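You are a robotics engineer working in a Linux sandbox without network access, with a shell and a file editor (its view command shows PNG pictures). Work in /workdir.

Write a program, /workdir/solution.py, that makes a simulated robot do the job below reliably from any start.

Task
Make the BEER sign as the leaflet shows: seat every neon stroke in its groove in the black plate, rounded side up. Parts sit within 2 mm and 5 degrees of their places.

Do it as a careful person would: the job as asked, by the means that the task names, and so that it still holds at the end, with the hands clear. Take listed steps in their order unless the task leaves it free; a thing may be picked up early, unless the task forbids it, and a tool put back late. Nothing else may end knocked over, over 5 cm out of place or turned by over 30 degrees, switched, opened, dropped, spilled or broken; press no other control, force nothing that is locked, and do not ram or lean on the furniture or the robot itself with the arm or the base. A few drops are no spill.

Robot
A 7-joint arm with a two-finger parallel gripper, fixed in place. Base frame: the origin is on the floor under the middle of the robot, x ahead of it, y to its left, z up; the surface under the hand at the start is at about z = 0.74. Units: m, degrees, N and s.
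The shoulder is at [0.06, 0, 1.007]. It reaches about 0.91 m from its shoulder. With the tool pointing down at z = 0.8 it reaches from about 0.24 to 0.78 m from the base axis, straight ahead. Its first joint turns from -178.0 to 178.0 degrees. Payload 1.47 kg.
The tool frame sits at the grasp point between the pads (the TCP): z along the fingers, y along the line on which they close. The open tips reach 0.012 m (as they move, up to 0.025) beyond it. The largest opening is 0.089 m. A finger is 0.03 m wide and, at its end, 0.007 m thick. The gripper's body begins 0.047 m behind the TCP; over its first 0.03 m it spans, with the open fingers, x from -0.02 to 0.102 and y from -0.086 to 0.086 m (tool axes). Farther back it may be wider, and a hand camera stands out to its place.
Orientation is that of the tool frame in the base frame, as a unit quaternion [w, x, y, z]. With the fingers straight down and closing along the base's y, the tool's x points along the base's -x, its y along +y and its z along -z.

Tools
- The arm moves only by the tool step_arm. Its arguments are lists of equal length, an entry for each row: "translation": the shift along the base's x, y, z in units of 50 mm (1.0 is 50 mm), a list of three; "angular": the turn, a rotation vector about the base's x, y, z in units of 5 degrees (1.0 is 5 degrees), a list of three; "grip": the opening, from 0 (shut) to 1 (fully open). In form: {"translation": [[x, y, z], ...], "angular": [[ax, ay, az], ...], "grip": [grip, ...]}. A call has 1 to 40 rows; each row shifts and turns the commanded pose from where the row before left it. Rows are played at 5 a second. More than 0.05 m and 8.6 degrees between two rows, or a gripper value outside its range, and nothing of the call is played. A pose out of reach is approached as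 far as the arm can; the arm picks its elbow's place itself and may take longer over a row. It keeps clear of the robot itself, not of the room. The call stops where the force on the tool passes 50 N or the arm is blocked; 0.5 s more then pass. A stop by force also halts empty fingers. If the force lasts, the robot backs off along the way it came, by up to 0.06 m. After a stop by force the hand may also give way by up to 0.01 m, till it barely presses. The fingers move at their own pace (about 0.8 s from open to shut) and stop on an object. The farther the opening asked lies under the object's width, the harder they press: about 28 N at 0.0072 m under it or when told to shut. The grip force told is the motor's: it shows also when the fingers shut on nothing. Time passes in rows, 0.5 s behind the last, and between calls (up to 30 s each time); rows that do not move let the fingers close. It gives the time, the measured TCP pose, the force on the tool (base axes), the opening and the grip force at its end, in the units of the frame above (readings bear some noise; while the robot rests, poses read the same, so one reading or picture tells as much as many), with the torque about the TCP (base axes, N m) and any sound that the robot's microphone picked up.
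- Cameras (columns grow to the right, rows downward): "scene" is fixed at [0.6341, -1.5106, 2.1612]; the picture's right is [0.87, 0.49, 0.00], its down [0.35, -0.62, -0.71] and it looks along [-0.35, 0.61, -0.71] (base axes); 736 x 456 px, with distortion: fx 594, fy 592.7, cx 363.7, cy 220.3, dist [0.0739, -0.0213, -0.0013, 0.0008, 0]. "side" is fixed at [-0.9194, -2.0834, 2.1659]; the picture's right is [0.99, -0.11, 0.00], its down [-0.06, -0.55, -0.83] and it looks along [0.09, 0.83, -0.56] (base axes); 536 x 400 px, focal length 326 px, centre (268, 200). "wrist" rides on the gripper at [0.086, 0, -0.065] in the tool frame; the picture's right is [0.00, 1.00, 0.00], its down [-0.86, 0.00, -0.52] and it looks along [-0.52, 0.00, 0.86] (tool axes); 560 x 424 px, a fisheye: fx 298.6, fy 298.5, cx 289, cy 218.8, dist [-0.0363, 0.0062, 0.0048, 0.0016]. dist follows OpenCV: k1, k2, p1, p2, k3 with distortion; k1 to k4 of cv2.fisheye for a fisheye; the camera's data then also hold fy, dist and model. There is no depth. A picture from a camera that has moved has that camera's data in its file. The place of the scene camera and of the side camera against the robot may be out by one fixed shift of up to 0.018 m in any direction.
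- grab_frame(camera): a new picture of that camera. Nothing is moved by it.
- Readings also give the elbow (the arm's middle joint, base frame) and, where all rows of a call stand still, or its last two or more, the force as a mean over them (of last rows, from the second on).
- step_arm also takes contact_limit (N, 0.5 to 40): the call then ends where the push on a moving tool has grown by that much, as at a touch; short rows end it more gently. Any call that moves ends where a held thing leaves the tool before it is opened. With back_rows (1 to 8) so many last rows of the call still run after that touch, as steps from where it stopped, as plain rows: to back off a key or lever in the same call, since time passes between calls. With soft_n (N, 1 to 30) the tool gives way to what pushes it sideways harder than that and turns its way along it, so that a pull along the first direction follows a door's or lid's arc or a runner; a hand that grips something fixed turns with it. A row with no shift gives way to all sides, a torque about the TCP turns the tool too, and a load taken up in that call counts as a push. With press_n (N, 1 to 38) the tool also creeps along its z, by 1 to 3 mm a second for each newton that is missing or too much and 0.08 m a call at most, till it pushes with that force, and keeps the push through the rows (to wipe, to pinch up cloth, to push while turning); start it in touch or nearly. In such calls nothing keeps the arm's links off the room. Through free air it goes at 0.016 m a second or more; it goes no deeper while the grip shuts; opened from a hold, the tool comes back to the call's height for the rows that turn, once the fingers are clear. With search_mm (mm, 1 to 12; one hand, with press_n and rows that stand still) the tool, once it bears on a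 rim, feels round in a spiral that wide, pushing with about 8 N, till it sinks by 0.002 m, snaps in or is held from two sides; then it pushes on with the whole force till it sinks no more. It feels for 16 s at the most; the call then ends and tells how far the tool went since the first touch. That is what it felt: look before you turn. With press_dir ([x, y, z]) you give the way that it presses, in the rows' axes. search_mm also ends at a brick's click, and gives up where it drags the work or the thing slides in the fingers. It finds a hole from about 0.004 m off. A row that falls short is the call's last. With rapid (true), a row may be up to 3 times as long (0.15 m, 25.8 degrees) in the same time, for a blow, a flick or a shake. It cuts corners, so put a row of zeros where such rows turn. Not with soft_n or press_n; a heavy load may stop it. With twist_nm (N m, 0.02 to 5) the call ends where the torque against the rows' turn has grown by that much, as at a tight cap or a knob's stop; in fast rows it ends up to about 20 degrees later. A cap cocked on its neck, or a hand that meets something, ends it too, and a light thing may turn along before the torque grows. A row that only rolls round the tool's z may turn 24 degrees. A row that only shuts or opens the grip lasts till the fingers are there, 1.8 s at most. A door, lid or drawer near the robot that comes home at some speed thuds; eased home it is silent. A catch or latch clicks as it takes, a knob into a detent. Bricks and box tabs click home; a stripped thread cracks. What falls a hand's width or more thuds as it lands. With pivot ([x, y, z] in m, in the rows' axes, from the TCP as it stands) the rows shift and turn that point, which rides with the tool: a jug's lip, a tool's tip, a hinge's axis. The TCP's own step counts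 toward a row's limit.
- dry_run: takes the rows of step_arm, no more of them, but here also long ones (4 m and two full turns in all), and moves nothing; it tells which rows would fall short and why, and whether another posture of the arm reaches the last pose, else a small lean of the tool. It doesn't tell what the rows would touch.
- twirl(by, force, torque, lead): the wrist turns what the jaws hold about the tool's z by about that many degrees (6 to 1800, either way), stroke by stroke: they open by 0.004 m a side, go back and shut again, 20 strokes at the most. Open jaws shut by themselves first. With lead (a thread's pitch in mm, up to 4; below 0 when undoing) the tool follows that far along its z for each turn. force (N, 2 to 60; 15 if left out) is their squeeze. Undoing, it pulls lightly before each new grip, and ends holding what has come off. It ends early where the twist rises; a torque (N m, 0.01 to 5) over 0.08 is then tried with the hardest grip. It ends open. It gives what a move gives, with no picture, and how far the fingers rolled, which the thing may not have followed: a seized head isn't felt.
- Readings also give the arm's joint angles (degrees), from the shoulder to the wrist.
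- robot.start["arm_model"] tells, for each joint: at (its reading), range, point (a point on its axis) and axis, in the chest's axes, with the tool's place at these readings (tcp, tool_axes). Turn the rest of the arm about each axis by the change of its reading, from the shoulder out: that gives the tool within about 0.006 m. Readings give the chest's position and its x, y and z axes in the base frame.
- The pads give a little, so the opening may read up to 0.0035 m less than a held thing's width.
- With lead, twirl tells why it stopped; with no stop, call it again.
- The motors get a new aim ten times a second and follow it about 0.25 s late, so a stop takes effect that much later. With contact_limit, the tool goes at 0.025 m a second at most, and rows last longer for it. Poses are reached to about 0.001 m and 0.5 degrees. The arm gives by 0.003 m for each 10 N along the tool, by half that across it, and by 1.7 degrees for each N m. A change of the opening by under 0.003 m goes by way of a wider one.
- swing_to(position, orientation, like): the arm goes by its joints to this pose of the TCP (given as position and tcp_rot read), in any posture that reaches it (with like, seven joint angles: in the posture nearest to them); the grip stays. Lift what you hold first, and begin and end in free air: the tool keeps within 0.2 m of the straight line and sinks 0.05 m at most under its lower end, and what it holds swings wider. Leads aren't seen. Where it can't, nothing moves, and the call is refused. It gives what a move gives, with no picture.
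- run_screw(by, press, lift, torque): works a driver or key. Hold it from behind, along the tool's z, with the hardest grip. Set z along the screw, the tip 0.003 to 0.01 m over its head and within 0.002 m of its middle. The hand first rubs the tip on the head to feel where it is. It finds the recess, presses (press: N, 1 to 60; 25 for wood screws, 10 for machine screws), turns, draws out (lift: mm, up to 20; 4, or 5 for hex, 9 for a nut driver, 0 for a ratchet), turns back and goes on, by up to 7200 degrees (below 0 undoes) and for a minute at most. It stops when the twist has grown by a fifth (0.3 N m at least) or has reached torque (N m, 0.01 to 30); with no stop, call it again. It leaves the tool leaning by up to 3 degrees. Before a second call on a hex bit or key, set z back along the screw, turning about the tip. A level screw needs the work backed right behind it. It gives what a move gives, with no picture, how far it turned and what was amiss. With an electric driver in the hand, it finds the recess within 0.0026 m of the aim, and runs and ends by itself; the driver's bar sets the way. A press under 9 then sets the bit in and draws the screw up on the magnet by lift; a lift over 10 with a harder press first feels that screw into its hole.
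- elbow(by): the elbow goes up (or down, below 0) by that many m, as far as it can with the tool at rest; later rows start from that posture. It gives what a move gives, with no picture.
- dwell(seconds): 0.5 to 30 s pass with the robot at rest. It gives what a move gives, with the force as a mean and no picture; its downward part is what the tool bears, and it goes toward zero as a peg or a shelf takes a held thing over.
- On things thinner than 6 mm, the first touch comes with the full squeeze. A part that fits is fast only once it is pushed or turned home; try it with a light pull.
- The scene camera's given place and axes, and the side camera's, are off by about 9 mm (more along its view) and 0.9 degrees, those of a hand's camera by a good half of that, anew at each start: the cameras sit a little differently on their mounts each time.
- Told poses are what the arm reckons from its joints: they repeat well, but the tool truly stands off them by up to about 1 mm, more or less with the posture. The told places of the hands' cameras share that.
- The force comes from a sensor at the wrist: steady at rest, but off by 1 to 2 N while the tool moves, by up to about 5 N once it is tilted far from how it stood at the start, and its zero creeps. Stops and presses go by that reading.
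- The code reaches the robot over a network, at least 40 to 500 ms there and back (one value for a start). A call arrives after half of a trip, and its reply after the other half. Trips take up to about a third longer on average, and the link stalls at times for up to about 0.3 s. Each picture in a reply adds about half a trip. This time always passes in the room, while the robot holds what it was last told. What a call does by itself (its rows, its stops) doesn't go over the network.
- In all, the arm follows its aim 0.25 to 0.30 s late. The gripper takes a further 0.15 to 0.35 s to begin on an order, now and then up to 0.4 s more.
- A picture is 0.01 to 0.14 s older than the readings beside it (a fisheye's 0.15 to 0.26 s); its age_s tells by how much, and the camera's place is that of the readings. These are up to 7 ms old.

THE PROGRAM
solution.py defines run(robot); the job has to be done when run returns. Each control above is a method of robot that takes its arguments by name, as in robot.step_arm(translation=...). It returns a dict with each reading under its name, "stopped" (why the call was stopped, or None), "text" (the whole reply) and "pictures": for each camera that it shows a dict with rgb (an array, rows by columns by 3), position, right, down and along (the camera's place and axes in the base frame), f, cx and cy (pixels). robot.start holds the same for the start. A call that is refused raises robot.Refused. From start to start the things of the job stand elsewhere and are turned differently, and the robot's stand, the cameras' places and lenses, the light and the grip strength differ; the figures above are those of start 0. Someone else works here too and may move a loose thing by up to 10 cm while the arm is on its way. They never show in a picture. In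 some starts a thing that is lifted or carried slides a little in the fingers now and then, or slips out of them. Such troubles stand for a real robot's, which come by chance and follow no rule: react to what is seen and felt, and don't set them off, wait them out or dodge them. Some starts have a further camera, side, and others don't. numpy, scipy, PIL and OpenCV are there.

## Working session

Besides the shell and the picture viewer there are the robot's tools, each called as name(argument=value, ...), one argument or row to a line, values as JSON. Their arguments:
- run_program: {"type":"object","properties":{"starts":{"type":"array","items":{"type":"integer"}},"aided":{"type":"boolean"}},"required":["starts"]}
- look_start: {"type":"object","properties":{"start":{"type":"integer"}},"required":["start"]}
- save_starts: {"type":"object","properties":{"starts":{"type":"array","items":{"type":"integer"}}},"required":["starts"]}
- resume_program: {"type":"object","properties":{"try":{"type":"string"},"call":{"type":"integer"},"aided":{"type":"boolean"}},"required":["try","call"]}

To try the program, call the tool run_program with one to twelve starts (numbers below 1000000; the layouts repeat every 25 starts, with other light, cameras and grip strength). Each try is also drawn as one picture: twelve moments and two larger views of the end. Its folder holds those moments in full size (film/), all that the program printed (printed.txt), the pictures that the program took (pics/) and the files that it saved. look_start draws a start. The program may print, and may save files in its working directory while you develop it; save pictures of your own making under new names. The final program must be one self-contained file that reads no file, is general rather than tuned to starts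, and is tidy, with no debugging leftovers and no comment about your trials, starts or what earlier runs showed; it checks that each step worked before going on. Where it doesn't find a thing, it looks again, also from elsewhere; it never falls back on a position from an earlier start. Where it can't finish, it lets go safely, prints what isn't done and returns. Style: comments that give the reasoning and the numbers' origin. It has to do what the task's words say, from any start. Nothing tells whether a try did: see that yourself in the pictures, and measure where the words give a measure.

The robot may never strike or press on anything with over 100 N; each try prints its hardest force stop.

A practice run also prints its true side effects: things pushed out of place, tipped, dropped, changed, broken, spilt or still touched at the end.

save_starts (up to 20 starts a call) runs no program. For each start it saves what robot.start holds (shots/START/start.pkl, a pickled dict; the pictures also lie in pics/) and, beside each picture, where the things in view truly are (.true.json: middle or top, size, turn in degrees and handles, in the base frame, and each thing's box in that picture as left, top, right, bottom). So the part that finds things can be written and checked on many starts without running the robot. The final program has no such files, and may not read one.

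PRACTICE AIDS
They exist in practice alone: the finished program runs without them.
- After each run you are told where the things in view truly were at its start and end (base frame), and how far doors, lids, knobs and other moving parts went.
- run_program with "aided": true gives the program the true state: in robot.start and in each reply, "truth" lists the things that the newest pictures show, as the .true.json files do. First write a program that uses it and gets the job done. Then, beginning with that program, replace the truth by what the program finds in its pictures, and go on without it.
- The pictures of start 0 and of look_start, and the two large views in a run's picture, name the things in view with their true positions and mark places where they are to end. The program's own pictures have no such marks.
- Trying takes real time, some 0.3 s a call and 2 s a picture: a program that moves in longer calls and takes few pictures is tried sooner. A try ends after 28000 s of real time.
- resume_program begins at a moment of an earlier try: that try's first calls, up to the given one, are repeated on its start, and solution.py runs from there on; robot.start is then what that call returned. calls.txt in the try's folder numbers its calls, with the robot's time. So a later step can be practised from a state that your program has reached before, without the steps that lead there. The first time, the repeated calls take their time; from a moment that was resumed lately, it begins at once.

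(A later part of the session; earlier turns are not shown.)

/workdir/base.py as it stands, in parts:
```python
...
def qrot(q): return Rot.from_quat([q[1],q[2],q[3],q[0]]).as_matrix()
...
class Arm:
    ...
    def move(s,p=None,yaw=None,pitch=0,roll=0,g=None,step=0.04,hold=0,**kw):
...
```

run_program(
  starts=[0],
  aided=true,
)

```text
start 0: the program ran to its end; ended at 178 s after 127 calls; force stops 0; side effects: none; picture: runs/004_start0/film.png
truly, at the start (base frame, m): white neon upright middle [0.329, 0.124, 0.748], turned -169.0 degrees; white neon upright middle [0.504, 0.185, 0.748], turned -83.0 degrees; white neon upright middle [0.3, 0.212, 0.748], turned 88.0 degrees; white neon upright middle [0.452, 0.156, 0.748], turned -110.0 degrees; white neon bow middle [0.645, 0.167, 0.748], turned 147.0 degrees; white neon bow middle [0.631, 0.244, 0.748], turned 7.0 degrees; white neon bow middle [0.707, -0.307, 0.748], turned -164.0 degrees; short white neon bar middle [0.433, -0.445, 0.748], turned 106.0 degrees; short white neon bar middle [0.601, -0.422, 0.748], turned -44.0 degrees; short white neon bar middle [0.387, -0.423, 0.748], turned 136.0 degrees; short white neon bar middle [0.495, -0.314, 0.748], turned -65.0 degrees; short white neon bar middle [0.317, -0.339, 0.748], turned 41.0 degrees; short white neon bar middle [0.296, -0.396, 0.748], turned 2.0 degrees; white neon leg middle [0.673, -0.393, 0.748], turned -179.0 degrees; long blue neon line middle [0.503, 0.075, 0.748], turned 0.0 degrees; long blue neon line middle [0.5, -0.36, 0.748], turned 0.0 degrees
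truly, at the end (base frame, m): white neon upright middle [0.329, 0.124, 0.748], turned -169.0 degrees; white neon upright middle [0.504, 0.185, 0.748], turned -83.0 degrees; white neon upright middle [0.3, 0.212, 0.748], turned 88.0 degrees; white neon upright middle [0.452, 0.156, 0.748], turned -110.0 degrees; white neon bow middle [0.645, 0.167, 0.748], turned 147.0 degrees; white neon bow middle [0.631, 0.244, 0.748], turned 7.0 degrees; white neon bow middle [0.707, -0.307, 0.748], turned -164.0 degrees; short white neon bar middle [0.433, -0.445, 0.748], turned 106.0 degrees; short white neon bar middle [0.601, -0.422, 0.748], turned -44.0 degrees; short white neon bar middle [0.387, -0.423, 0.748], turned 136.0 degrees; short white neon bar middle [0.495, -0.314, 0.748], turned -65.0 degrees; short white neon bar middle [0.317, -0.339, 0.748], turned 41.0 degrees; short white neon bar middle [0.296, -0.396, 0.748], turned 2.0 degrees; white neon leg middle [0.673, -0.393, 0.748], turned -179.0 degrees; long blue neon line middle [0.503, 0.075, 0.748], turned 0.0 degrees; long blue neon line middle [0.5, -0.36, 0.748], turned 0.0 degrees
1    0.785] err mm [-0.1  1.3  0.1] deg [0.   0.   0.02] F [0.17, -0.28, 0.08] T [0.03, 0.01, 0.01] w 0.0 23.3 [-58.5, -25.5, 45.1, 171.2, 34.8, 32.3, -137.0] None 
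!! t: 165.8
position: [0.2896, -0.0994, 0.7644]
tcp_rot: [0.0, 0.705, 0.709, 0.0]
ft_force: [-0.1, -0.2, 0.5]
wrist_torque: [0.01, -0.01, 0.0]
grip_width: 0.0
grasp_force: 23.0
joint angles: [-60.7, -17.9, 47.5, 171.6, 33.3, 24.3, -135.9]
elbow: [0.066, 0.0679, 1.2972]
joints allow a turn about the tool's z of: [10.0, -110.0]
chest position: [-0.0001, -0.0, 1.0069]
chest axes: [[1.0, 0.0, 0.0], [0.0, 1.0, 0.0], [0.0, 0.0, 1.0]]
stopped in row 23: the force on the tool changed by as much as was asked; the commanded pose now lies on the row's line, as far along as the tool got
touch t 165.8 cmd [ 0.2896 -0.0994  0.7644] err mm [0. 0. 0.] deg [0. 0. 0.] F [-0.1, -0.2, 0.5] T [0.01, -0.01, 0.0] w 0.0 23.0 [-60.7, -17.9, 47.5, 171.6, 33.3, 24.3, -135.9] stopped in row 23: the force on the tool changed by as much as was asked; the commanded pose now lies on the row's line, as far along as the tool got 
rest t 167.4 cmd [ 0.2896 -0.0994  0.7644] err mm [0. 0. 0.] deg [0.   0.   0.02] F [-0.1, -0.42, 0.49] T [0.03, -0.02, 0.0] w 0.0 22.4 [-60.7, -17.9, 47.5, 171.6, 33.3, 24.3, -135.9] None 
push t 168.9 cmd [ 0.2896 -0.0994  0.7639] err mm [0.  0.  0.5] deg [0.   0.   0.02] F [-0.19, -0.36, 0.49] T [0.05, -0.02, 0.0] w 0.0 22.8 [-60.7, -17.9, 47.5, 171.6, 33.3, 24.3, -135.9] None 
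push t 170.5 cmd [ 0.2896 -0.0994  0.7634] err mm [0.1 0.  0.9] deg [0.   0.   0.02] F [-1.16, 0.21, 3.87] T [0.07, 0.03, 0.01] w 0.0 23.3 [-60.8, -17.8, 47.5, 171.6, 33.2, 24.3, -135.8] None 
push t 172.1 cmd [ 0.2896 -0.0994  0.7629] err mm [0.1 0.  1.4] deg [0.   0.   0.02] F [-1.19, 0.23, 3.85] T [0.07, 0.03, 0.01] w 0.0 22.7 [-60.8, -17.8, 47.5, 171.6, 33.2, 24.3, -135.8] None 
push t 173.7 cmd [ 0.2896 -0.0994  0.7624] err mm [0.1 0.  1.9] deg [-0.    0.16  0.02] F [-2.46, 1.13, 7.51] T [0.04, 0.06, 0.0] w 0.0 22.7 [-60.8, -17.8, 47.6, 171.6, 33.1, 24.3, -135.8] None 
push t 175.2 cmd [ 0.2896 -0.0994  0.7619] err mm [0.1 0.  2.4] deg [-0.    0.16  0.02] F [-2.42, 1.14, 7.47] T [0.05, 0.05, 0.01] w 0.0 22.4 [-60.8, -17.8, 47.6, 171.6, 33.1, 24.3, -135.8] None 
push t 176.8 cmd [ 0.2896 -0.0994  0.7614] err mm [0.1 0.  2.9] deg [-0.    0.16  0.02] F [-3.67, 1.76, 10.91] T [0.04, 0.09, 0.0] w 0.0 22.9 [-60.9, -17.7, 47.6, 171.5, 33.0, 24.3, -135.7] None 
   cam in cmd tool [ 88.     1.06 -67.5 ] [ 90.003  -0.086 -31.183]
```

```bash
cd /workdir; grep -E "cmd" runs/004_start0/printed.txt | sed -E 's/ T \[[^]]*\]//; s/ +/ /g' | cut -c1-190 | awk 'NR<24 || NR>50' | head -105
```

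```text
 t 10.7 cmd [ 0.51 -0.119 0.93 ] err mm [-0.6 1.6 0.9] deg [-0.18 0.19 -0.24] F [0.02, 0.02, 0.41] w 0.0887 0.1 [-13.4, 1.3, -1.2, 121.6, -0.2, 57.2, -154.3] None 
 cam in cmd tool [ 88.23 3.25 -65.6 ] [ 90.195 -0.247 -31.173]
 t 14.0 cmd [ 0.46 -0.189 0.88 ] err mm [0.6 0.8 0.9] deg [ 0.07 -0.1 0.06] F [0.03, 0.04, 0.31] w 0.0887 0.2 [-25.1, 11.7, -10.3, 117.5, 24.1, 68.2, -138.1] None 
 cam in cmd tool [ 89.1 1.2 -64.49] [ 89.931 0.038 -31.085]
 t 16.6 cmd [ 0.46 -0.209 0.86 ] err mm [0.2 0.9 1. ] deg [0. 0.16 0. ] F [0.14, -0.05, 0.12] w 0.0887 0.0 [-17.6, 5.1, -9.9, 129.8, 1.2, 45.2, -118.3] None 
 cam in cmd tool [ 88.9 1.1 -65.7] [ 90.076 -0.028 -31.177]
 t 18.7 cmd [ 0.46 -0.259 0.8 ] err mm [0.1 1.1 0.8] deg [0. 0.16 0. ] F [0.33, -0.36, -0.02] w 0.0887 0.1 [-24.8, 16.3, -8.0, 126.7, 3.6, 37.2, -125.4] None 
 cam in cmd tool [ 89. 1.1 -65.3] [ 90.074 -0.042 -31.156]
 t 21.1 cmd [ 0.46 -0.159 0.8 ] err mm [0.7 1.1 0.8] deg [0. 0.16 0. ] F [0.18, 0.06, 0.43] w 0.0887 0.2 [-17.0, 9.2, -4.4, 136.7, 1.2, 34.2, -112.4] None 
 cam in cmd tool [ 89.1 1.5 -65.3] [ 90.069 -0.058 -31.169]
 t 23.4 cmd [ 0.46 -0.059 0.8 ] err mm [-0.1 1. 0.6] deg [0. 0.16 0. ] F [0.25, 0.36, 0.26] w 0.0887 0.1 [-9.2, 5.1, 1.0, 142.3, -0.2, 32.7, -98.1] None 
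 cam in cmd tool [ 88.9 0.8 -65.1] [ 90.069 -0.058 -31.18 ]
 t 27.8 cmd [ 0.39 -0.119 0.88 ] err mm [-0.1 0.7 1.7] deg [ 0.11 -0.07 0.02] F [0.23, 0.09, -0.08] w 0.0887 0.1 [-21.6, -29.0, 1.4, 167.7, 28.2, 19.8, -45.2] None 
 cam in cmd tool [ 87.45 -2.2 -65.92] [ 89.974 -0.056 -31.073]
 t 30.3 cmd [ 0.37 -0.119 0.86 ] err mm [0. 1.2 1.8] deg [0.11 0.23 0. ] F [0.17, 0.13, 0.05] w 0.0887 0.0 [-34.8, -17.7, 14.4, 153.4, 6.2, 44.2, -25.7] None 
 cam in cmd tool [ 87.1 -2.8 -66.1] [ 90.001 -0.046 -31.29 ]
 t 32.9 cmd [ 0.42 -0.219 0.8 ] err mm [-0.1 0.9 1. ] deg [0.11 0.11 0. ] F [0.35, -0.45, 0.25] w 0.0887 0.0 [-40.4, 7.8, 9.1, 138.7, -2.2, 33.8, -29.6] None 
 cam in cmd tool [ 86.9 -2.7 -65.5] [ 89.993 -0.033 -31.264]
 t 35.2 cmd [ 0.42 -0.119 0.8 ] err mm [0.1 1.1 1.2] deg [0.11 0.11 0. ] F [0.02, 0.33, 0.26] w 0.0887 0.0 [-32.7, 1.1, 14.5, 147.3, -0.5, 31.8, -17.8] None 
 cam in cmd tool [ 87.4 -2.8 -65.6] [ 90.028 -0.045 -31.285]
 t 37.5 cmd [ 0.42 -0.019 0.8 ] err mm [0.2 1.4 1.7] deg [0.11 0.23 0. ] F [0.14, 0.36, 0.4] w 0.0887 0.1 [-24.3, -2.2, 21.7, 150.9, 1.7, 31.3, -4.2] None 
 cam in cmd tool [ 87.6 -2.8 -66. ] [ 90.016 -0.045 -31.28 ]
 t 41.9 cmd [ 0.46 -0.049 0.88 ] err mm [0.9 1.2 2.7] deg [ 0.09 -0.18 0.29] F [0.19, -0.18, 0.1] w 0.0887 0.0 [-48.0, -6.6, 51.8, 138.5, -26.2, 49.9, 111.2] None 
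 t 82.7 cmd [ 0.36 -0.119 0.8 ] err mm [-0.7 0.6 2. ] deg [-0.16 0. -0.16] F [-0.02, 0.08, 0.18] w 0.0887 0.1 [-68.9, -13.6, 50.8, 158.1, 19.7, 32.1, -125.5] None 
 cam in cmd tool [ 88.6 0.7 -66.5] [ 90.247 -0.008 -31.368]
 t 85.6 cmd [ 0.56 -0.119 0.8 ] err mm [-1.3 1. 1.5] deg [-0.16 0. -0.16] F [0.45, 0.01, 0.08] w 0.0887 0.0 [-54.7, 29.3, 44.0, 117.1, -29.1, 44.8, -82.9] None 
 cam in cmd tool [ 89.4 -0.6 -65.9] [ 90.231 -0.006 -31.347]
 t 88.5 cmd [ 0.36 -0.119 0.8 ] err mm [-1.2 0.7 2. ] deg [-0.08 -0.24 -0.08] F [-0.04, 0.1, 0.47] w 0.0096 0.1 [-72.3, -15.0, 54.6, 158.1, 22.9, 32.6, -128.0] None 
 cam in cmd tool [ 88.6 -0.6 -66.5] [ 90.2 0.167 -31.285]
 t 90.9 cmd [ 0.36 -0.119 0.8 ] err mm [-1. 0.7 2. ] deg [-0.08 -0.24 -0.08] F [0.16, -0.12, 0.25] w 0.0 22.3 [-72.3, -15.0, 54.6, 158.1, 22.9, 32.6, -128.0] None 
 cam in cmd tool [ 88.6 -0.6 -66.5] [ 90.196 0.172 -31.29 ]
 cam in cmd tool [ 88.6 -0.6 -66.5] [ 90.196 0.17 -31.285]
 cam in cmd tool [ 88.6 -0.6 -66.5] [ 90.196 0.172 -31.29 ]
 cam in cmd tool [ 88.6 -0.6 -66.5] [ 90.196 0.17 -31.285]
zero t 93.7 cmd [ 0.36 -0.119 0.8 ] err mm [-1. 0.7 2. ] deg [-0.08 -0.24 -0.08] F [0.12, -0.1, 0.37] w 0.0 22.9 [-72.3, -15.0, 54.6, 158.1, 22.9, 32.6, -128.0] None 
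zero t 95.1 cmd [ 0.36 -0.119 0.8 ] err mm [-1. 0.7 2. ] deg [-0.08 -0.24 -0.08] F [0.16, -0.03, 0.36] w 0.0 23.0 [-72.3, -15.0, 54.6, 158.1, 22.9, 32.6, -128.0] None 
zero t 96.5 cmd [ 0.36 -0.119 0.8 ] err mm [-1. 0.7 2. ] deg [-0.08 -0.24 -0.08] F [0.21, -0.12, 0.37] w 0.0 22.5 [-72.3, -15.0, 54.6, 158.1, 22.9, 32.6, -128.0] None 
zero t 97.8 cmd [ 0.36 -0.119 0.8 ] err mm [-1. 0.7 2. ] deg [-0.08 -0.24 -0.08] F [0.24, -0.13, 0.39] w 0.0 22.9 [-72.3, -15.0, 54.6, 158.1, 22.9, 32.6, -128.0] None 
 cam in cmd tool [ 88.6 -0.6 -66.5] [ 90.196 0.17 -31.29 ]
x+ t 99.6 cmd [ 0.3602 -0.119 0.8 ] err mm [-1.2 0.7 2. ] deg [-0.08 -0.24 -0.08] F [0.13, -0.05, 0.39] w 0.0 22.6 [-72.3, -15.0, 54.6, 158.1, 22.9, 32.6, -128.0] None 
 cam in cmd tool [ 88.6 -0.8 -66.5] [ 90.196 0.17 -31.285]
x+ t 101.3 cmd [ 0.3604 -0.119 0.8 ] err mm [-1.4 0.7 2. ] deg [-0.08 -0.24 -0.08] F [0.16, -0.14, 0.42] w 0.0 22.1 [-72.3, -15.0, 54.6, 158.1, 22.9, 32.6, -128.0] None 
 cam in cmd tool [ 88.6 -1. -66.5] [ 90.196 0.17 -31.285]
x+ t 103.1 cmd [ 0.3606 -0.119 0.8 ] err mm [-0.9 1.1 2.2] deg [-0.08 -0.24 -0.08] F [0.18, -0.23, 0.26] w 0.0 23.4 [-72.4, -14.8, 54.8, 158.0, 22.8, 32.6, -127.8] None 
 cam in cmd tool [ 89.1 -0.1 -66.5] [ 90.189 0.176 -31.305]
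x+ t 104.8 cmd [ 0.3608 -0.119 0.8 ] err mm [-1.2 1.1 2.2] deg [-0.08 -0.24 -0.08] F [0.18, -0.09, 0.34] w 0.0 22.9 [-72.4, -14.9, 54.8, 158.0, 22.8, 32.6, -127.8] None 
 cam in cmd tool [ 89.1 -0.3 -66.5] [ 90.189 0.176 -31.305]
x+ t 106.6 cmd [ 0.361 -0.119 0.8 ] err mm [-1.4 1.1 2.2] deg [-0.08 -0.24 -0.08] F [0.22, 0.04, 0.25] w 0.0 23.2 [-72.4, -14.9, 54.8, 158.0, 22.8, 32.6, -127.8] None 
 cam in cmd tool [ 89.1 -0.5 -66.5] [ 90.189 0.176 -31.311]
x+ t 108.3 cmd [ 0.3612 -0.119 0.8 ] err mm [-1. 0.2 2.2] deg [-0.08 -0.24 -0.08] F [0.45, -0.15, 0.41] w 0.0 22.9 [-72.6, -14.6, 54.8, 157.9, 22.5, 32.5, -127.7] None 
 cam in cmd tool [ 88.3 -0.2 -66.6] [ 90.192 0.166 -31.286]
x- t 110.1 cmd [ 0.361 -0.1188 0.8 ] err mm [-0.9 -0. 2.2] deg [-0.08 -0.24 -0.13] F [0.51, -0.21, 0.36] w 0.0 22.7 [-72.6, -14.6, 54.8, 157.9, 22.5, 32.5, -127.7] None 
 cam in cmd tool [ 88.1 0.08 -66.6 ] [ 90.239 0.164 -31.285]
x- t 111.8 cmd [ 0.3608 -0.1186 0.8 ] err mm [-1.1 0.7 2.2] deg [-0.08 -0.24 -0.18] F [0.31, -0.16, 0.26] w 0.0 22.8 [-72.3, -14.8, 54.8, 158.0, 22.7, 32.6, -127.8] None 
 cam in cmd tool [ 88.6 -0.15 -66.7 ] [ 90.288 0.157 -31.285]
x- t 113.5 cmd [ 0.3606 -0.1184 0.8 ] err mm [-0.9 0.5 2.2] deg [-0.08 -0.24 -0.23] F [0.21, -0.08, 0.23] w 0.0 22.3 [-72.3, -14.8, 54.8, 158.0, 22.7, 32.6, -127.8] None 
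 cam in cmd tool [ 88.4 0.13 -66.7 ] [ 90.338 0.157 -31.285]
x- t 115.3 cmd [ 0.3604 -0.1182 0.8 ] err mm [-0.7 0.3 2.2] deg [-0.08 -0.24 -0.28] F [0.23, -0.09, 0.15] w 0.0 22.8 [-72.3, -14.8, 54.8, 158.0, 22.7, 32.6, -127.8] None 
 cam in cmd tool [ 88.2 0.41 -66.7 ] [ 90.395 0.154 -31.285]
x- t 117.0 cmd [ 0.3602 -0.118 0.8 ] err mm [-1. 1.1 2.1] deg [-0.08 -0.24 0.07] F [0.07, -0.16, 0.18] w 0.0 22.7 [-72.0, -15.0, 54.6, 158.2, 22.9, 32.6, -128.3] None 
 cam in cmd tool [ 89. -0.61 -66.5 ] [ 89.94 0.179 -31.293]
x- t 118.8 cmd [ 0.36 -0.1178 0.8 ] err mm [-0.8 0.9 2.1] deg [-0.08 -0.24 0.02] F [0.16, -0.15, 0.24] w 0.0 22.8 [-72.0, -15.0, 54.6, 158.1, 22.9, 32.6, -128.3] None 
 cam in cmd tool [ 88.8 -0.34 -66.5 ] [ 89.987 0.182 -31.295]
 t 121.5 cmd [ 0.36 -0.119 0.785] err mm [-1.3 0.7 2. ] deg [0. 0. 0.1] F [0.45, -0.22, 0.17] w 0.0 22.8 [-75.0, -10.3, 57.0, 158.6, 18.4, 28.3, -125.2] None 
touch t 124.9 cmd [ 0.3589 -0.1182 0.7763] err mm [0. 0. 0.] deg [0. 0. 0.] F [0.3, -0.2, 0.8] w 0.0 22.2 [-77.6, -6.7, 58.8, 159.0, 13.6, 25.1, -121.6] stopped in row 13: the force on the t
rest t 126.5 cmd [ 0.3589 -0.1182 0.7763] err mm [0. 0.1 0. ] deg [0. 0. 0.02] F [0.24, -0.14, 0.43] w 0.0 22.7 [-77.6, -6.7, 58.8, 159.0, 13.6, 25.1, -121.6] None 
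push t 128.0 cmd [ 0.3589 -0.1182 0.7758] err mm [0. 0.1 0.5] deg [0. 0. 0.02] F [0.19, -0.16, 0.46] w 0.0 22.6 [-77.6, -6.7, 58.8, 159.0, 13.6, 25.1, -121.6] None 
push t 129.6 cmd [ 0.3589 -0.1182 0.7753] err mm [0.1 0. 0.9] deg [-0. 0.16 0.1 ] F [-1.36, 0.47, 4.18] w 0.0 21.8 [-77.7, -6.6, 58.9, 158.9, 13.4, 25.2, -121.5] None 
push t 131.2 cmd [ 0.3589 -0.1182 0.7748] err mm [0.1 0. 1.4] deg [-0. 0.16 0.1 ] F [-1.36, 0.53, 4.14] w 0.0 21.9 [-77.7, -6.6, 58.9, 158.9, 13.4, 25.2, -121.5] None 
push t 132.8 cmd [ 0.3589 -0.1182 0.7743] err mm [0.1 0. 1.9] deg [-0. 0.16 0.1 ] F [-3.1, 1.51, 8.4] w 0.0 21.9 [-77.8, -6.6, 58.9, 158.9, 13.1, 25.3, -121.3] None 
push t 134.3 cmd [ 0.3589 -0.1182 0.7738] err mm [0.1 0. 2.4] deg [-0. 0.16 0.1 ] F [-3.11, 1.43, 8.37] w 0.0 22.3 [-77.8, -6.6, 58.9, 158.9, 13.1, 25.3, -121.3] None 
push t 135.9 cmd [ 0.3589 -0.1182 0.7733] err mm [0.2 0. 2.9] deg [-0. 0.16 0.1 ] F [-5.11, 2.28, 12.74] w 0.0 22.3 [-77.9, -6.5, 59.0, 158.8, 12.9, 25.3, -121.1] None 
 cam in cmd tool [ 87.99 1.26 -67.4 ] [ 89.99 -0.192 -31.151]
 t 140.2 cmd [0.335 0.01 0.785] err mm [ 0.4 -0.1 0.3] deg [0. 0. 0.02] F [0.23, -0.5, 0.15] w 0.0 23.1 [-49.4, -24.6, 61.0, 165.6, 40.8, 33.8, -116.7] None 
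touch t 145.2 cmd [0.3356 0.0093 0.7665] err mm [0. 0. 0.] deg [0. 0. 0.] F [0.0, -0.2, 0.4] w 0.0 23.0 [-54.8, -18.2, 66.8, 166.1, 39.4, 26.8, -115.7] stopped in row 21: the force on the to
rest t 146.7 cmd [0.3356 0.0093 0.7665] err mm [0. 0. 0.] deg [0. 0. 0.02] F [0.13, -0.19, 0.19] w 0.0 23.2 [-54.8, -18.2, 66.8, 166.1, 39.4, 26.8, -115.7] None 
push t 148.3 cmd [0.3356 0.0093 0.766 ] err mm [0. 0. 0.5] deg [0. 0. 0.02] F [0.03, -0.14, 0.21] w 0.0 22.7 [-54.8, -18.2, 66.8, 166.1, 39.4, 26.8, -115.7] None 
push t 149.9 cmd [0.3356 0.0093 0.7655] err mm [0. 0.1 0.9] deg [-0.16 -0. 0.02] F [-0.25, -2.28, 3.23] w 0.0 23.6 [-54.7, -18.2, 66.8, 166.1, 39.5, 26.8, -115.6] None 
push t 151.5 cmd [0.3356 0.0093 0.765 ] err mm [0. 0.1 1.4] deg [-0.16 -0. 0.02] F [-0.26, -2.28, 3.19] w 0.0 22.3 [-54.7, -18.2, 66.8, 166.1, 39.5, 26.8, -115.6] None 
push t 153.1 cmd [0.3356 0.0093 0.7645] err mm [0. 0.1 1.9] deg [-0.16 -0. 0.02] F [-1.78, -2.24, 7.25] w 0.0 22.9 [-54.8, -18.2, 66.8, 166.1, 39.4, 26.8, -115.5] None 
push t 154.6 cmd [0.3356 0.0093 0.764 ] err mm [0. 0.1 2.4] deg [-0.16 -0. 0.02] F [-1.76, -2.24, 7.19] w 0.0 22.4 [-54.8, -18.2, 66.8, 166.1, 39.4, 26.8, -115.5] None 
push t 156.2 cmd [0.3356 0.0093 0.7635] err mm [0. 0.1 2.9] deg [-0.16 -0. 0.02] F [-3.42, -2.28, 11.27] w 0.0 23.4 [-54.9, -18.1, 66.9, 166.0, 39.3, 26.8, -115.5] None 
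 cam in cmd tool [ 87.9 0.66 -67.2 ] [ 90.082 -0.024 -31.213]
 t 160.4 cmd [ 0.29 -0.1 0.785] err mm [-0.1 1.3 0.1] deg [0. 0. 0.02] F [0.17, -0.28, 0.08] w 0.0 23.3 [-58.5, -25.5, 45.1, 171.2, 34.8, 32.3, -137.0] None 
touch t 165.8 cmd [ 0.2896 -0.0994 0.7644] err mm [0. 0. 0.] deg [0. 0. 0.] F [-0.1, -0.2, 0.5] w 0.0 23.0 [-60.7, -17.9, 47.5, 171.6, 33.3, 24.3, -135.9] stopped in row 23: the force on the
rest t 167.4 cmd [ 0.2896 -0.0994 0.7644] err mm [0. 0. 0.] deg [0. 0. 0.02] F [-0.1, -0.42, 0.49] w 0.0 22.4 [-60.7, -17.9, 47.5, 171.6, 33.3, 24.3, -135.9] None 
push t 168.9 cmd [ 0.2896 -0.0994 0.7639] err mm [0. 0. 0.5] deg [0. 0. 0.02] F [-0.19, -0.36, 0.49] w 0.0 22.8 [-60.7, -17.9, 47.5, 171.6, 33.3, 24.3, -135.9] None 
push t 170.5 cmd [ 0.2896 -0.0994 0.7634] err mm [0.1 0. 0.9] deg [0. 0. 0.02] F [-1.16, 0.21, 3.87] w 0.0 23.3 [-60.8, -17.8, 47.5, 171.6, 33.2, 24.3, -135.8] None 
push t 172.1 cmd [ 0.2896 -0.0994 0.7629] err mm [0.1 0. 1.4] deg [0. 0. 0.02] F [-1.19, 0.23, 3.85] w 0.0 22.7 [-60.8, -17.8, 47.5, 171.6, 33.2, 24.3, -135.8] None 
push t 173.7 cmd [ 0.2896 -0.0994 0.7624] err mm [0.1 0. 1.9] deg [-0. 0.16 0.02] F [-2.46, 1.13, 7.51] w 0.0 22.7 [-60.8, -17.8, 47.6, 171.6, 33.1, 24.3, -135.8] None 
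push t 175.2 cmd [ 0.2896 -0.0994 0.7619] err mm [0.1 0. 2.4] deg [-0. 0.16 0.02] F [-2.42, 1.14, 7.47] w 0.0 22.4 [-60.8, -17.8, 47.6, 171.6, 33.1, 24.3, -135.8] None 
push t 176.8 cmd [ 0.2896 -0.0994 0.7614] err mm [0.1 0. 2.9] deg [-0. 0.16 0.02] F [-3.67, 1.76, 10.91] w 0.0 22.9 [-60.9, -17.7, 47.6, 171.5, 33.0, 24.3, -135.7] None 
 cam in cmd tool [ 88. 1.06 -67.5 ] [ 90.003 -0.086 -31.183]
```

```bash
cd /workdir; cat base.py > solution.py; cat >> solution.py <<'EOF'
def run(robot):
    a=Arm(robot)
    rng=np.random.default_rng(0)
    def sh(tag):
        l=a.last
        print(tag,((l['position']-a.p)*1e3).round(2),Rot.from_matrix(qrot(l['tcp_rot'])@a.R.T).as_rotvec(degrees=True).round(2),l['joint angles'],l['t'])
    def rows(T,**kw):
        T=np.array(T,float)/1e3
        a.last=robot.step_arm(translation=(T/.05).tolist(),angular=[[0,0,0]]*len(T),grip=[a.g]*len(T),**kw); a.p=a.p+T.sum(0)
    for yaw in (90,0):
        a.move([.46,-.119,.9],yaw,hold=2);sh('go')
        a.move([.46,-.119,.80],yaw,hold=2);sh('go')
        for i in range(4): rows([[0,0,3],[0,0,-3],[0,0,0]]); sh('updown')
        for i in range(6): rows([[.15,0,3],[0,0,-3],[0,0,0]]); sh('updown+x')
        for i in range(6): rows([[0,.15,10],[0,0,-10],[0,0,0]]); sh('updown10+y')
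        for i in range(6): rows([[-.15,0,1],[0,0,-1],[0,0,0]]); sh('updown1-x')
        for i in range(6): rows([[0,0,-1],[0,0,0]]); sh('down1')
        rows([[0,0,6],[0,0,0]]); sh('up')
        for i in range(6): rows([[.15,0,0],[0,0,0]],soft_n=30); sh('soft')
        for i in range(4): rows([[0,0,-1],[0,0,0]],soft_n=30); sh('softdown')
        for i in range(6): rows([[0,.15,0],[0,0,0]],contact_limit=10); sh('cl')
        for i in range(3): rows([[0,0,-2],[0,0,0]],contact_limit=10); sh('cldown')
        rows([[0,0,20],[0,0,0]]); sh('up')
        for i in range(5): rows([[0,.15,0],[0,0,0]],press_n=1); sh('press')
        print(a.last['text'])
        rows([[0,0,30],[0,0,0]]); sh('up')
        a.p=np.array([.46,-.119,.85])
        for i in range(5):
            q=Rot.from_matrix(a.R).as_quat(scalar_first=True); a.p=a.p+[.00015,0,0]
            a.last=robot.swing_to(position=a.p.tolist(),orientation=q.tolist(),like=[-16,5,0,135,0,40,-16-yaw]); sh('swing')
        for i in range(4): rows([[0,0,-2],[0,0,0]]); sh('down2')
EOF
```

```text
(no output)
```

run_program(
  starts=[0],
  aided=true,
)

```text
start 0: the program ran to its end; ended at 173 s after 132 calls; force stops 0; side effects: none; picture: runs/005_start0/film.png
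truly, at the start (base frame, m): white neon upright middle [0.329, 0.124, 0.748], turned -169.0 degrees; white neon upright middle [0.504, 0.185, 0.748], turned -83.0 degrees; white neon upright middle [0.3, 0.212, 0.748], turned 88.0 degrees; white neon upright middle [0.452, 0.156, 0.748], turned -110.0 degrees; white neon bow middle [0.645, 0.167, 0.748], turned 147.0 degrees; white neon bow middle [0.631, 0.244, 0.748], turned 7.0 degrees; white neon bow middle [0.707, -0.307, 0.748], turned -164.0 degrees; short white neon bar middle [0.433, -0.445, 0.748], turned 106.0 degrees; short white neon bar middle [0.601, -0.422, 0.748], turned -44.0 degrees; short white neon bar middle [0.387, -0.423, 0.748], turned 136.0 degrees; short white neon bar middle [0.495, -0.314, 0.748], turned -65.0 degrees; short white neon bar middle [0.317, -0.339, 0.748], turned 41.0 degrees; short white neon bar middle [0.296, -0.396, 0.748], turned 2.0 degrees; white neon leg middle [0.673, -0.393, 0.748], turned -179.0 degrees; long blue neon line middle [0.503, 0.075, 0.748], turned 0.0 degrees; long blue neon line middle [0.5, -0.36, 0.748], turned 0.0 degrees
truly, at the end (base frame, m): white neon upright middle [0.329, 0.124, 0.748], turned -169.0 degrees; white neon upright middle [0.504, 0.185, 0.748], turned -83.0 degrees; white neon upright middle [0.3, 0.212, 0.748], turned 88.0 degrees; white neon upright middle [0.452, 0.156, 0.748], turned -110.0 degrees; white neon bow middle [0.645, 0.167, 0.748], turned 147.0 degrees; white neon bow middle [0.631, 0.244, 0.748], turned 7.0 degrees; white neon bow middle [0.707, -0.307, 0.748], turned -164.0 degrees; short white neon bar middle [0.433, -0.445, 0.748], turned 106.0 degrees; short white neon bar middle [0.601, -0.422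, 0.748], turned -44.0 degrees; short white neon bar middle [0.387, -0.423, 0.748], turned 136.0 degrees; short white neon bar middle [0.495, -0.314, 0.748], turned -65.0 degrees; short white neon bar middle [0.317, -0.339, 0.748], turned 41.0 degrees; short white neon bar middle [0.296, -0.396, 0.748], turned 2.0 degrees; white neon leg middle [0.673, -0.393, 0.748], turned -179.0 degrees; long blue neon line middle [0.503, 0.075, 0.748], turned 0.0 degrees; long blue neon line middle [0.5, -0.36, 0.748], turned 0.0 degrees
 [-0.8 -0.1 -0.3] [-0.11  0.    0.  ] [-12.6, 7.9, -3.7, 139.8, 0.8, 32.3, -16.9] 149.2
cl [-0.8  -0.25 -0.3 ] [-0.11  0.    0.  ] [-12.6, 7.9, -3.7, 139.8, 0.8, 32.3, -16.9] 150.4
cl [-0.8 -0.4 -0.3] [-0.11  0.    0.  ] [-12.6, 7.9, -3.7, 139.8, 0.8, 32.3, -16.9] 151.6
cldown [-0.5 -0.2 -0.5] [-0.11  0.    0.  ] [-12.6, 8.2, -3.6, 139.8, 0.8, 32.0, -16.9] 152.8
cldown [-0.8 -0.2 -0.6] [-0.11  0.    0.  ] [-12.6, 8.5, -3.6, 139.8, 0.9, 31.6, -17.0] 153.9
cldown [-0.8 -0.1 -0.4] [-0.11  0.    0.  ] [-12.6, 8.8, -3.6, 139.9, 0.9, 31.3, -17.0] 155.1
up [-0.5 -0.7 -0.6] [-0.11 -0.11  0.  ] [-12.6, 5.8, -3.8, 139.4, 0.5, 34.7, -16.8] 156.3
press [-0.6  -0.75 -0.9 ] [-0.11  0.    0.  ] [-12.6, 5.9, -3.8, 139.4, 0.5, 34.7, -16.8] 157.5
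press [-0.6 -1.  -0.8] [-0.11  0.    0.  ] [-12.6, 5.9, -3.8, 139.4, 0.5, 34.7, -16.8] 158.7
press [-1.1  -0.35 -1.7 ] [-0.11  0.    0.  ] [-12.5, 5.9, -3.7, 139.6, 0.5, 34.5, -16.7] 159.8
press [-0.8 -0.6 -2.7] [-0.11  0.    0.  ] [-12.5, 6.0, -3.7, 139.6, 0.5, 34.3, -16.7] 161.0
press [-0.9  -0.65 -2.7 ] [-0.11  0.    0.  ] [-12.5, 6.0, -3.7, 139.6, 0.5, 34.3, -16.7] 162.2
t: 162.2
position: [0.46, -0.1171, 0.8073]
tcp_rot: [0.001, 1.0, 0.0, 0.0]
ft_force: [-0.1, -0.2, 0.4]
wrist_torque: [0.03, -0.02, 0.0]
grip_width: 0.0887
grasp_force: 0.1
joint angles: [-12.5, 6.0, -3.7, 139.6, 0.5, 34.3, -16.7]
elbow: [0.1402, -0.0211, 1.2929]
joints allow a turn about the tool's z of: [190.0, -160.0]
chest position: [-0.0001, -0.0, 1.0069]
chest axes: [[1.0, 0.0, 0.0], [0.0, 1.0, 0.0], [0.0, 0.0, 1.0]]
up [-1.1  -0.55 -2.4 ] [-0.11 -0.11  0.  ] [-12.4, 1.8, -3.8, 138.5, 0.0, 39.7, -16.3] 163.3
swing [-0.05 -0.4   0.1 ] [-0.11  0.    0.  ] [-12.6, 0.4, -4.0, 137.6, -0.1, 41.9, -16.5] 164.4
swing [ 0.   0.1 -0.2] [-0.11  0.    0.  ] [-12.5, 0.5, -4.0, 137.6, -0.1, 41.9, -16.4] 165.5
swing [-0.15  0.1  -0.1 ] [-0.11  0.    0.  ] [-12.5, 0.4, -4.0, 137.6, -0.1, 41.9, -16.4] 166.5
swing [-0.3  0.3 -0.1] [-0.11  0.    0.  ] [-12.5, 0.5, -4.0, 137.6, -0.1, 41.9, -16.4] 167.5
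swing [-0.45  0.3  -0.1 ] [-0.11  0.    0.  ] [-12.5, 0.5, -4.0, 137.6, -0.1, 41.9, -16.4] 168.4
down2 [-0.45  0.3  -0.3 ] [-0.11  0.    0.  ] [-12.5, 0.7, -4.0, 137.7, -0.1, 41.5, -16.5] 169.6
down2 [-0.35  0.3  -0.2 ] [-0.11  0.    0.  ] [-12.5, 0.9, -4.0, 137.8, 0.0, 41.2, -16.5] 170.8
down2 [-0.35  0.4   0.  ] [-0.11  0.    0.  ] [-12.5, 1.2, -4.0, 137.9, 0.0, 40.8, -16.5] 172.0
down2 [-0.45  0.2  -0.1 ] [-0.11  0.    0.  ] [-12.5, 1.5, -4.0, 138.0, 0.0, 40.5, -16.5] 173.2
```

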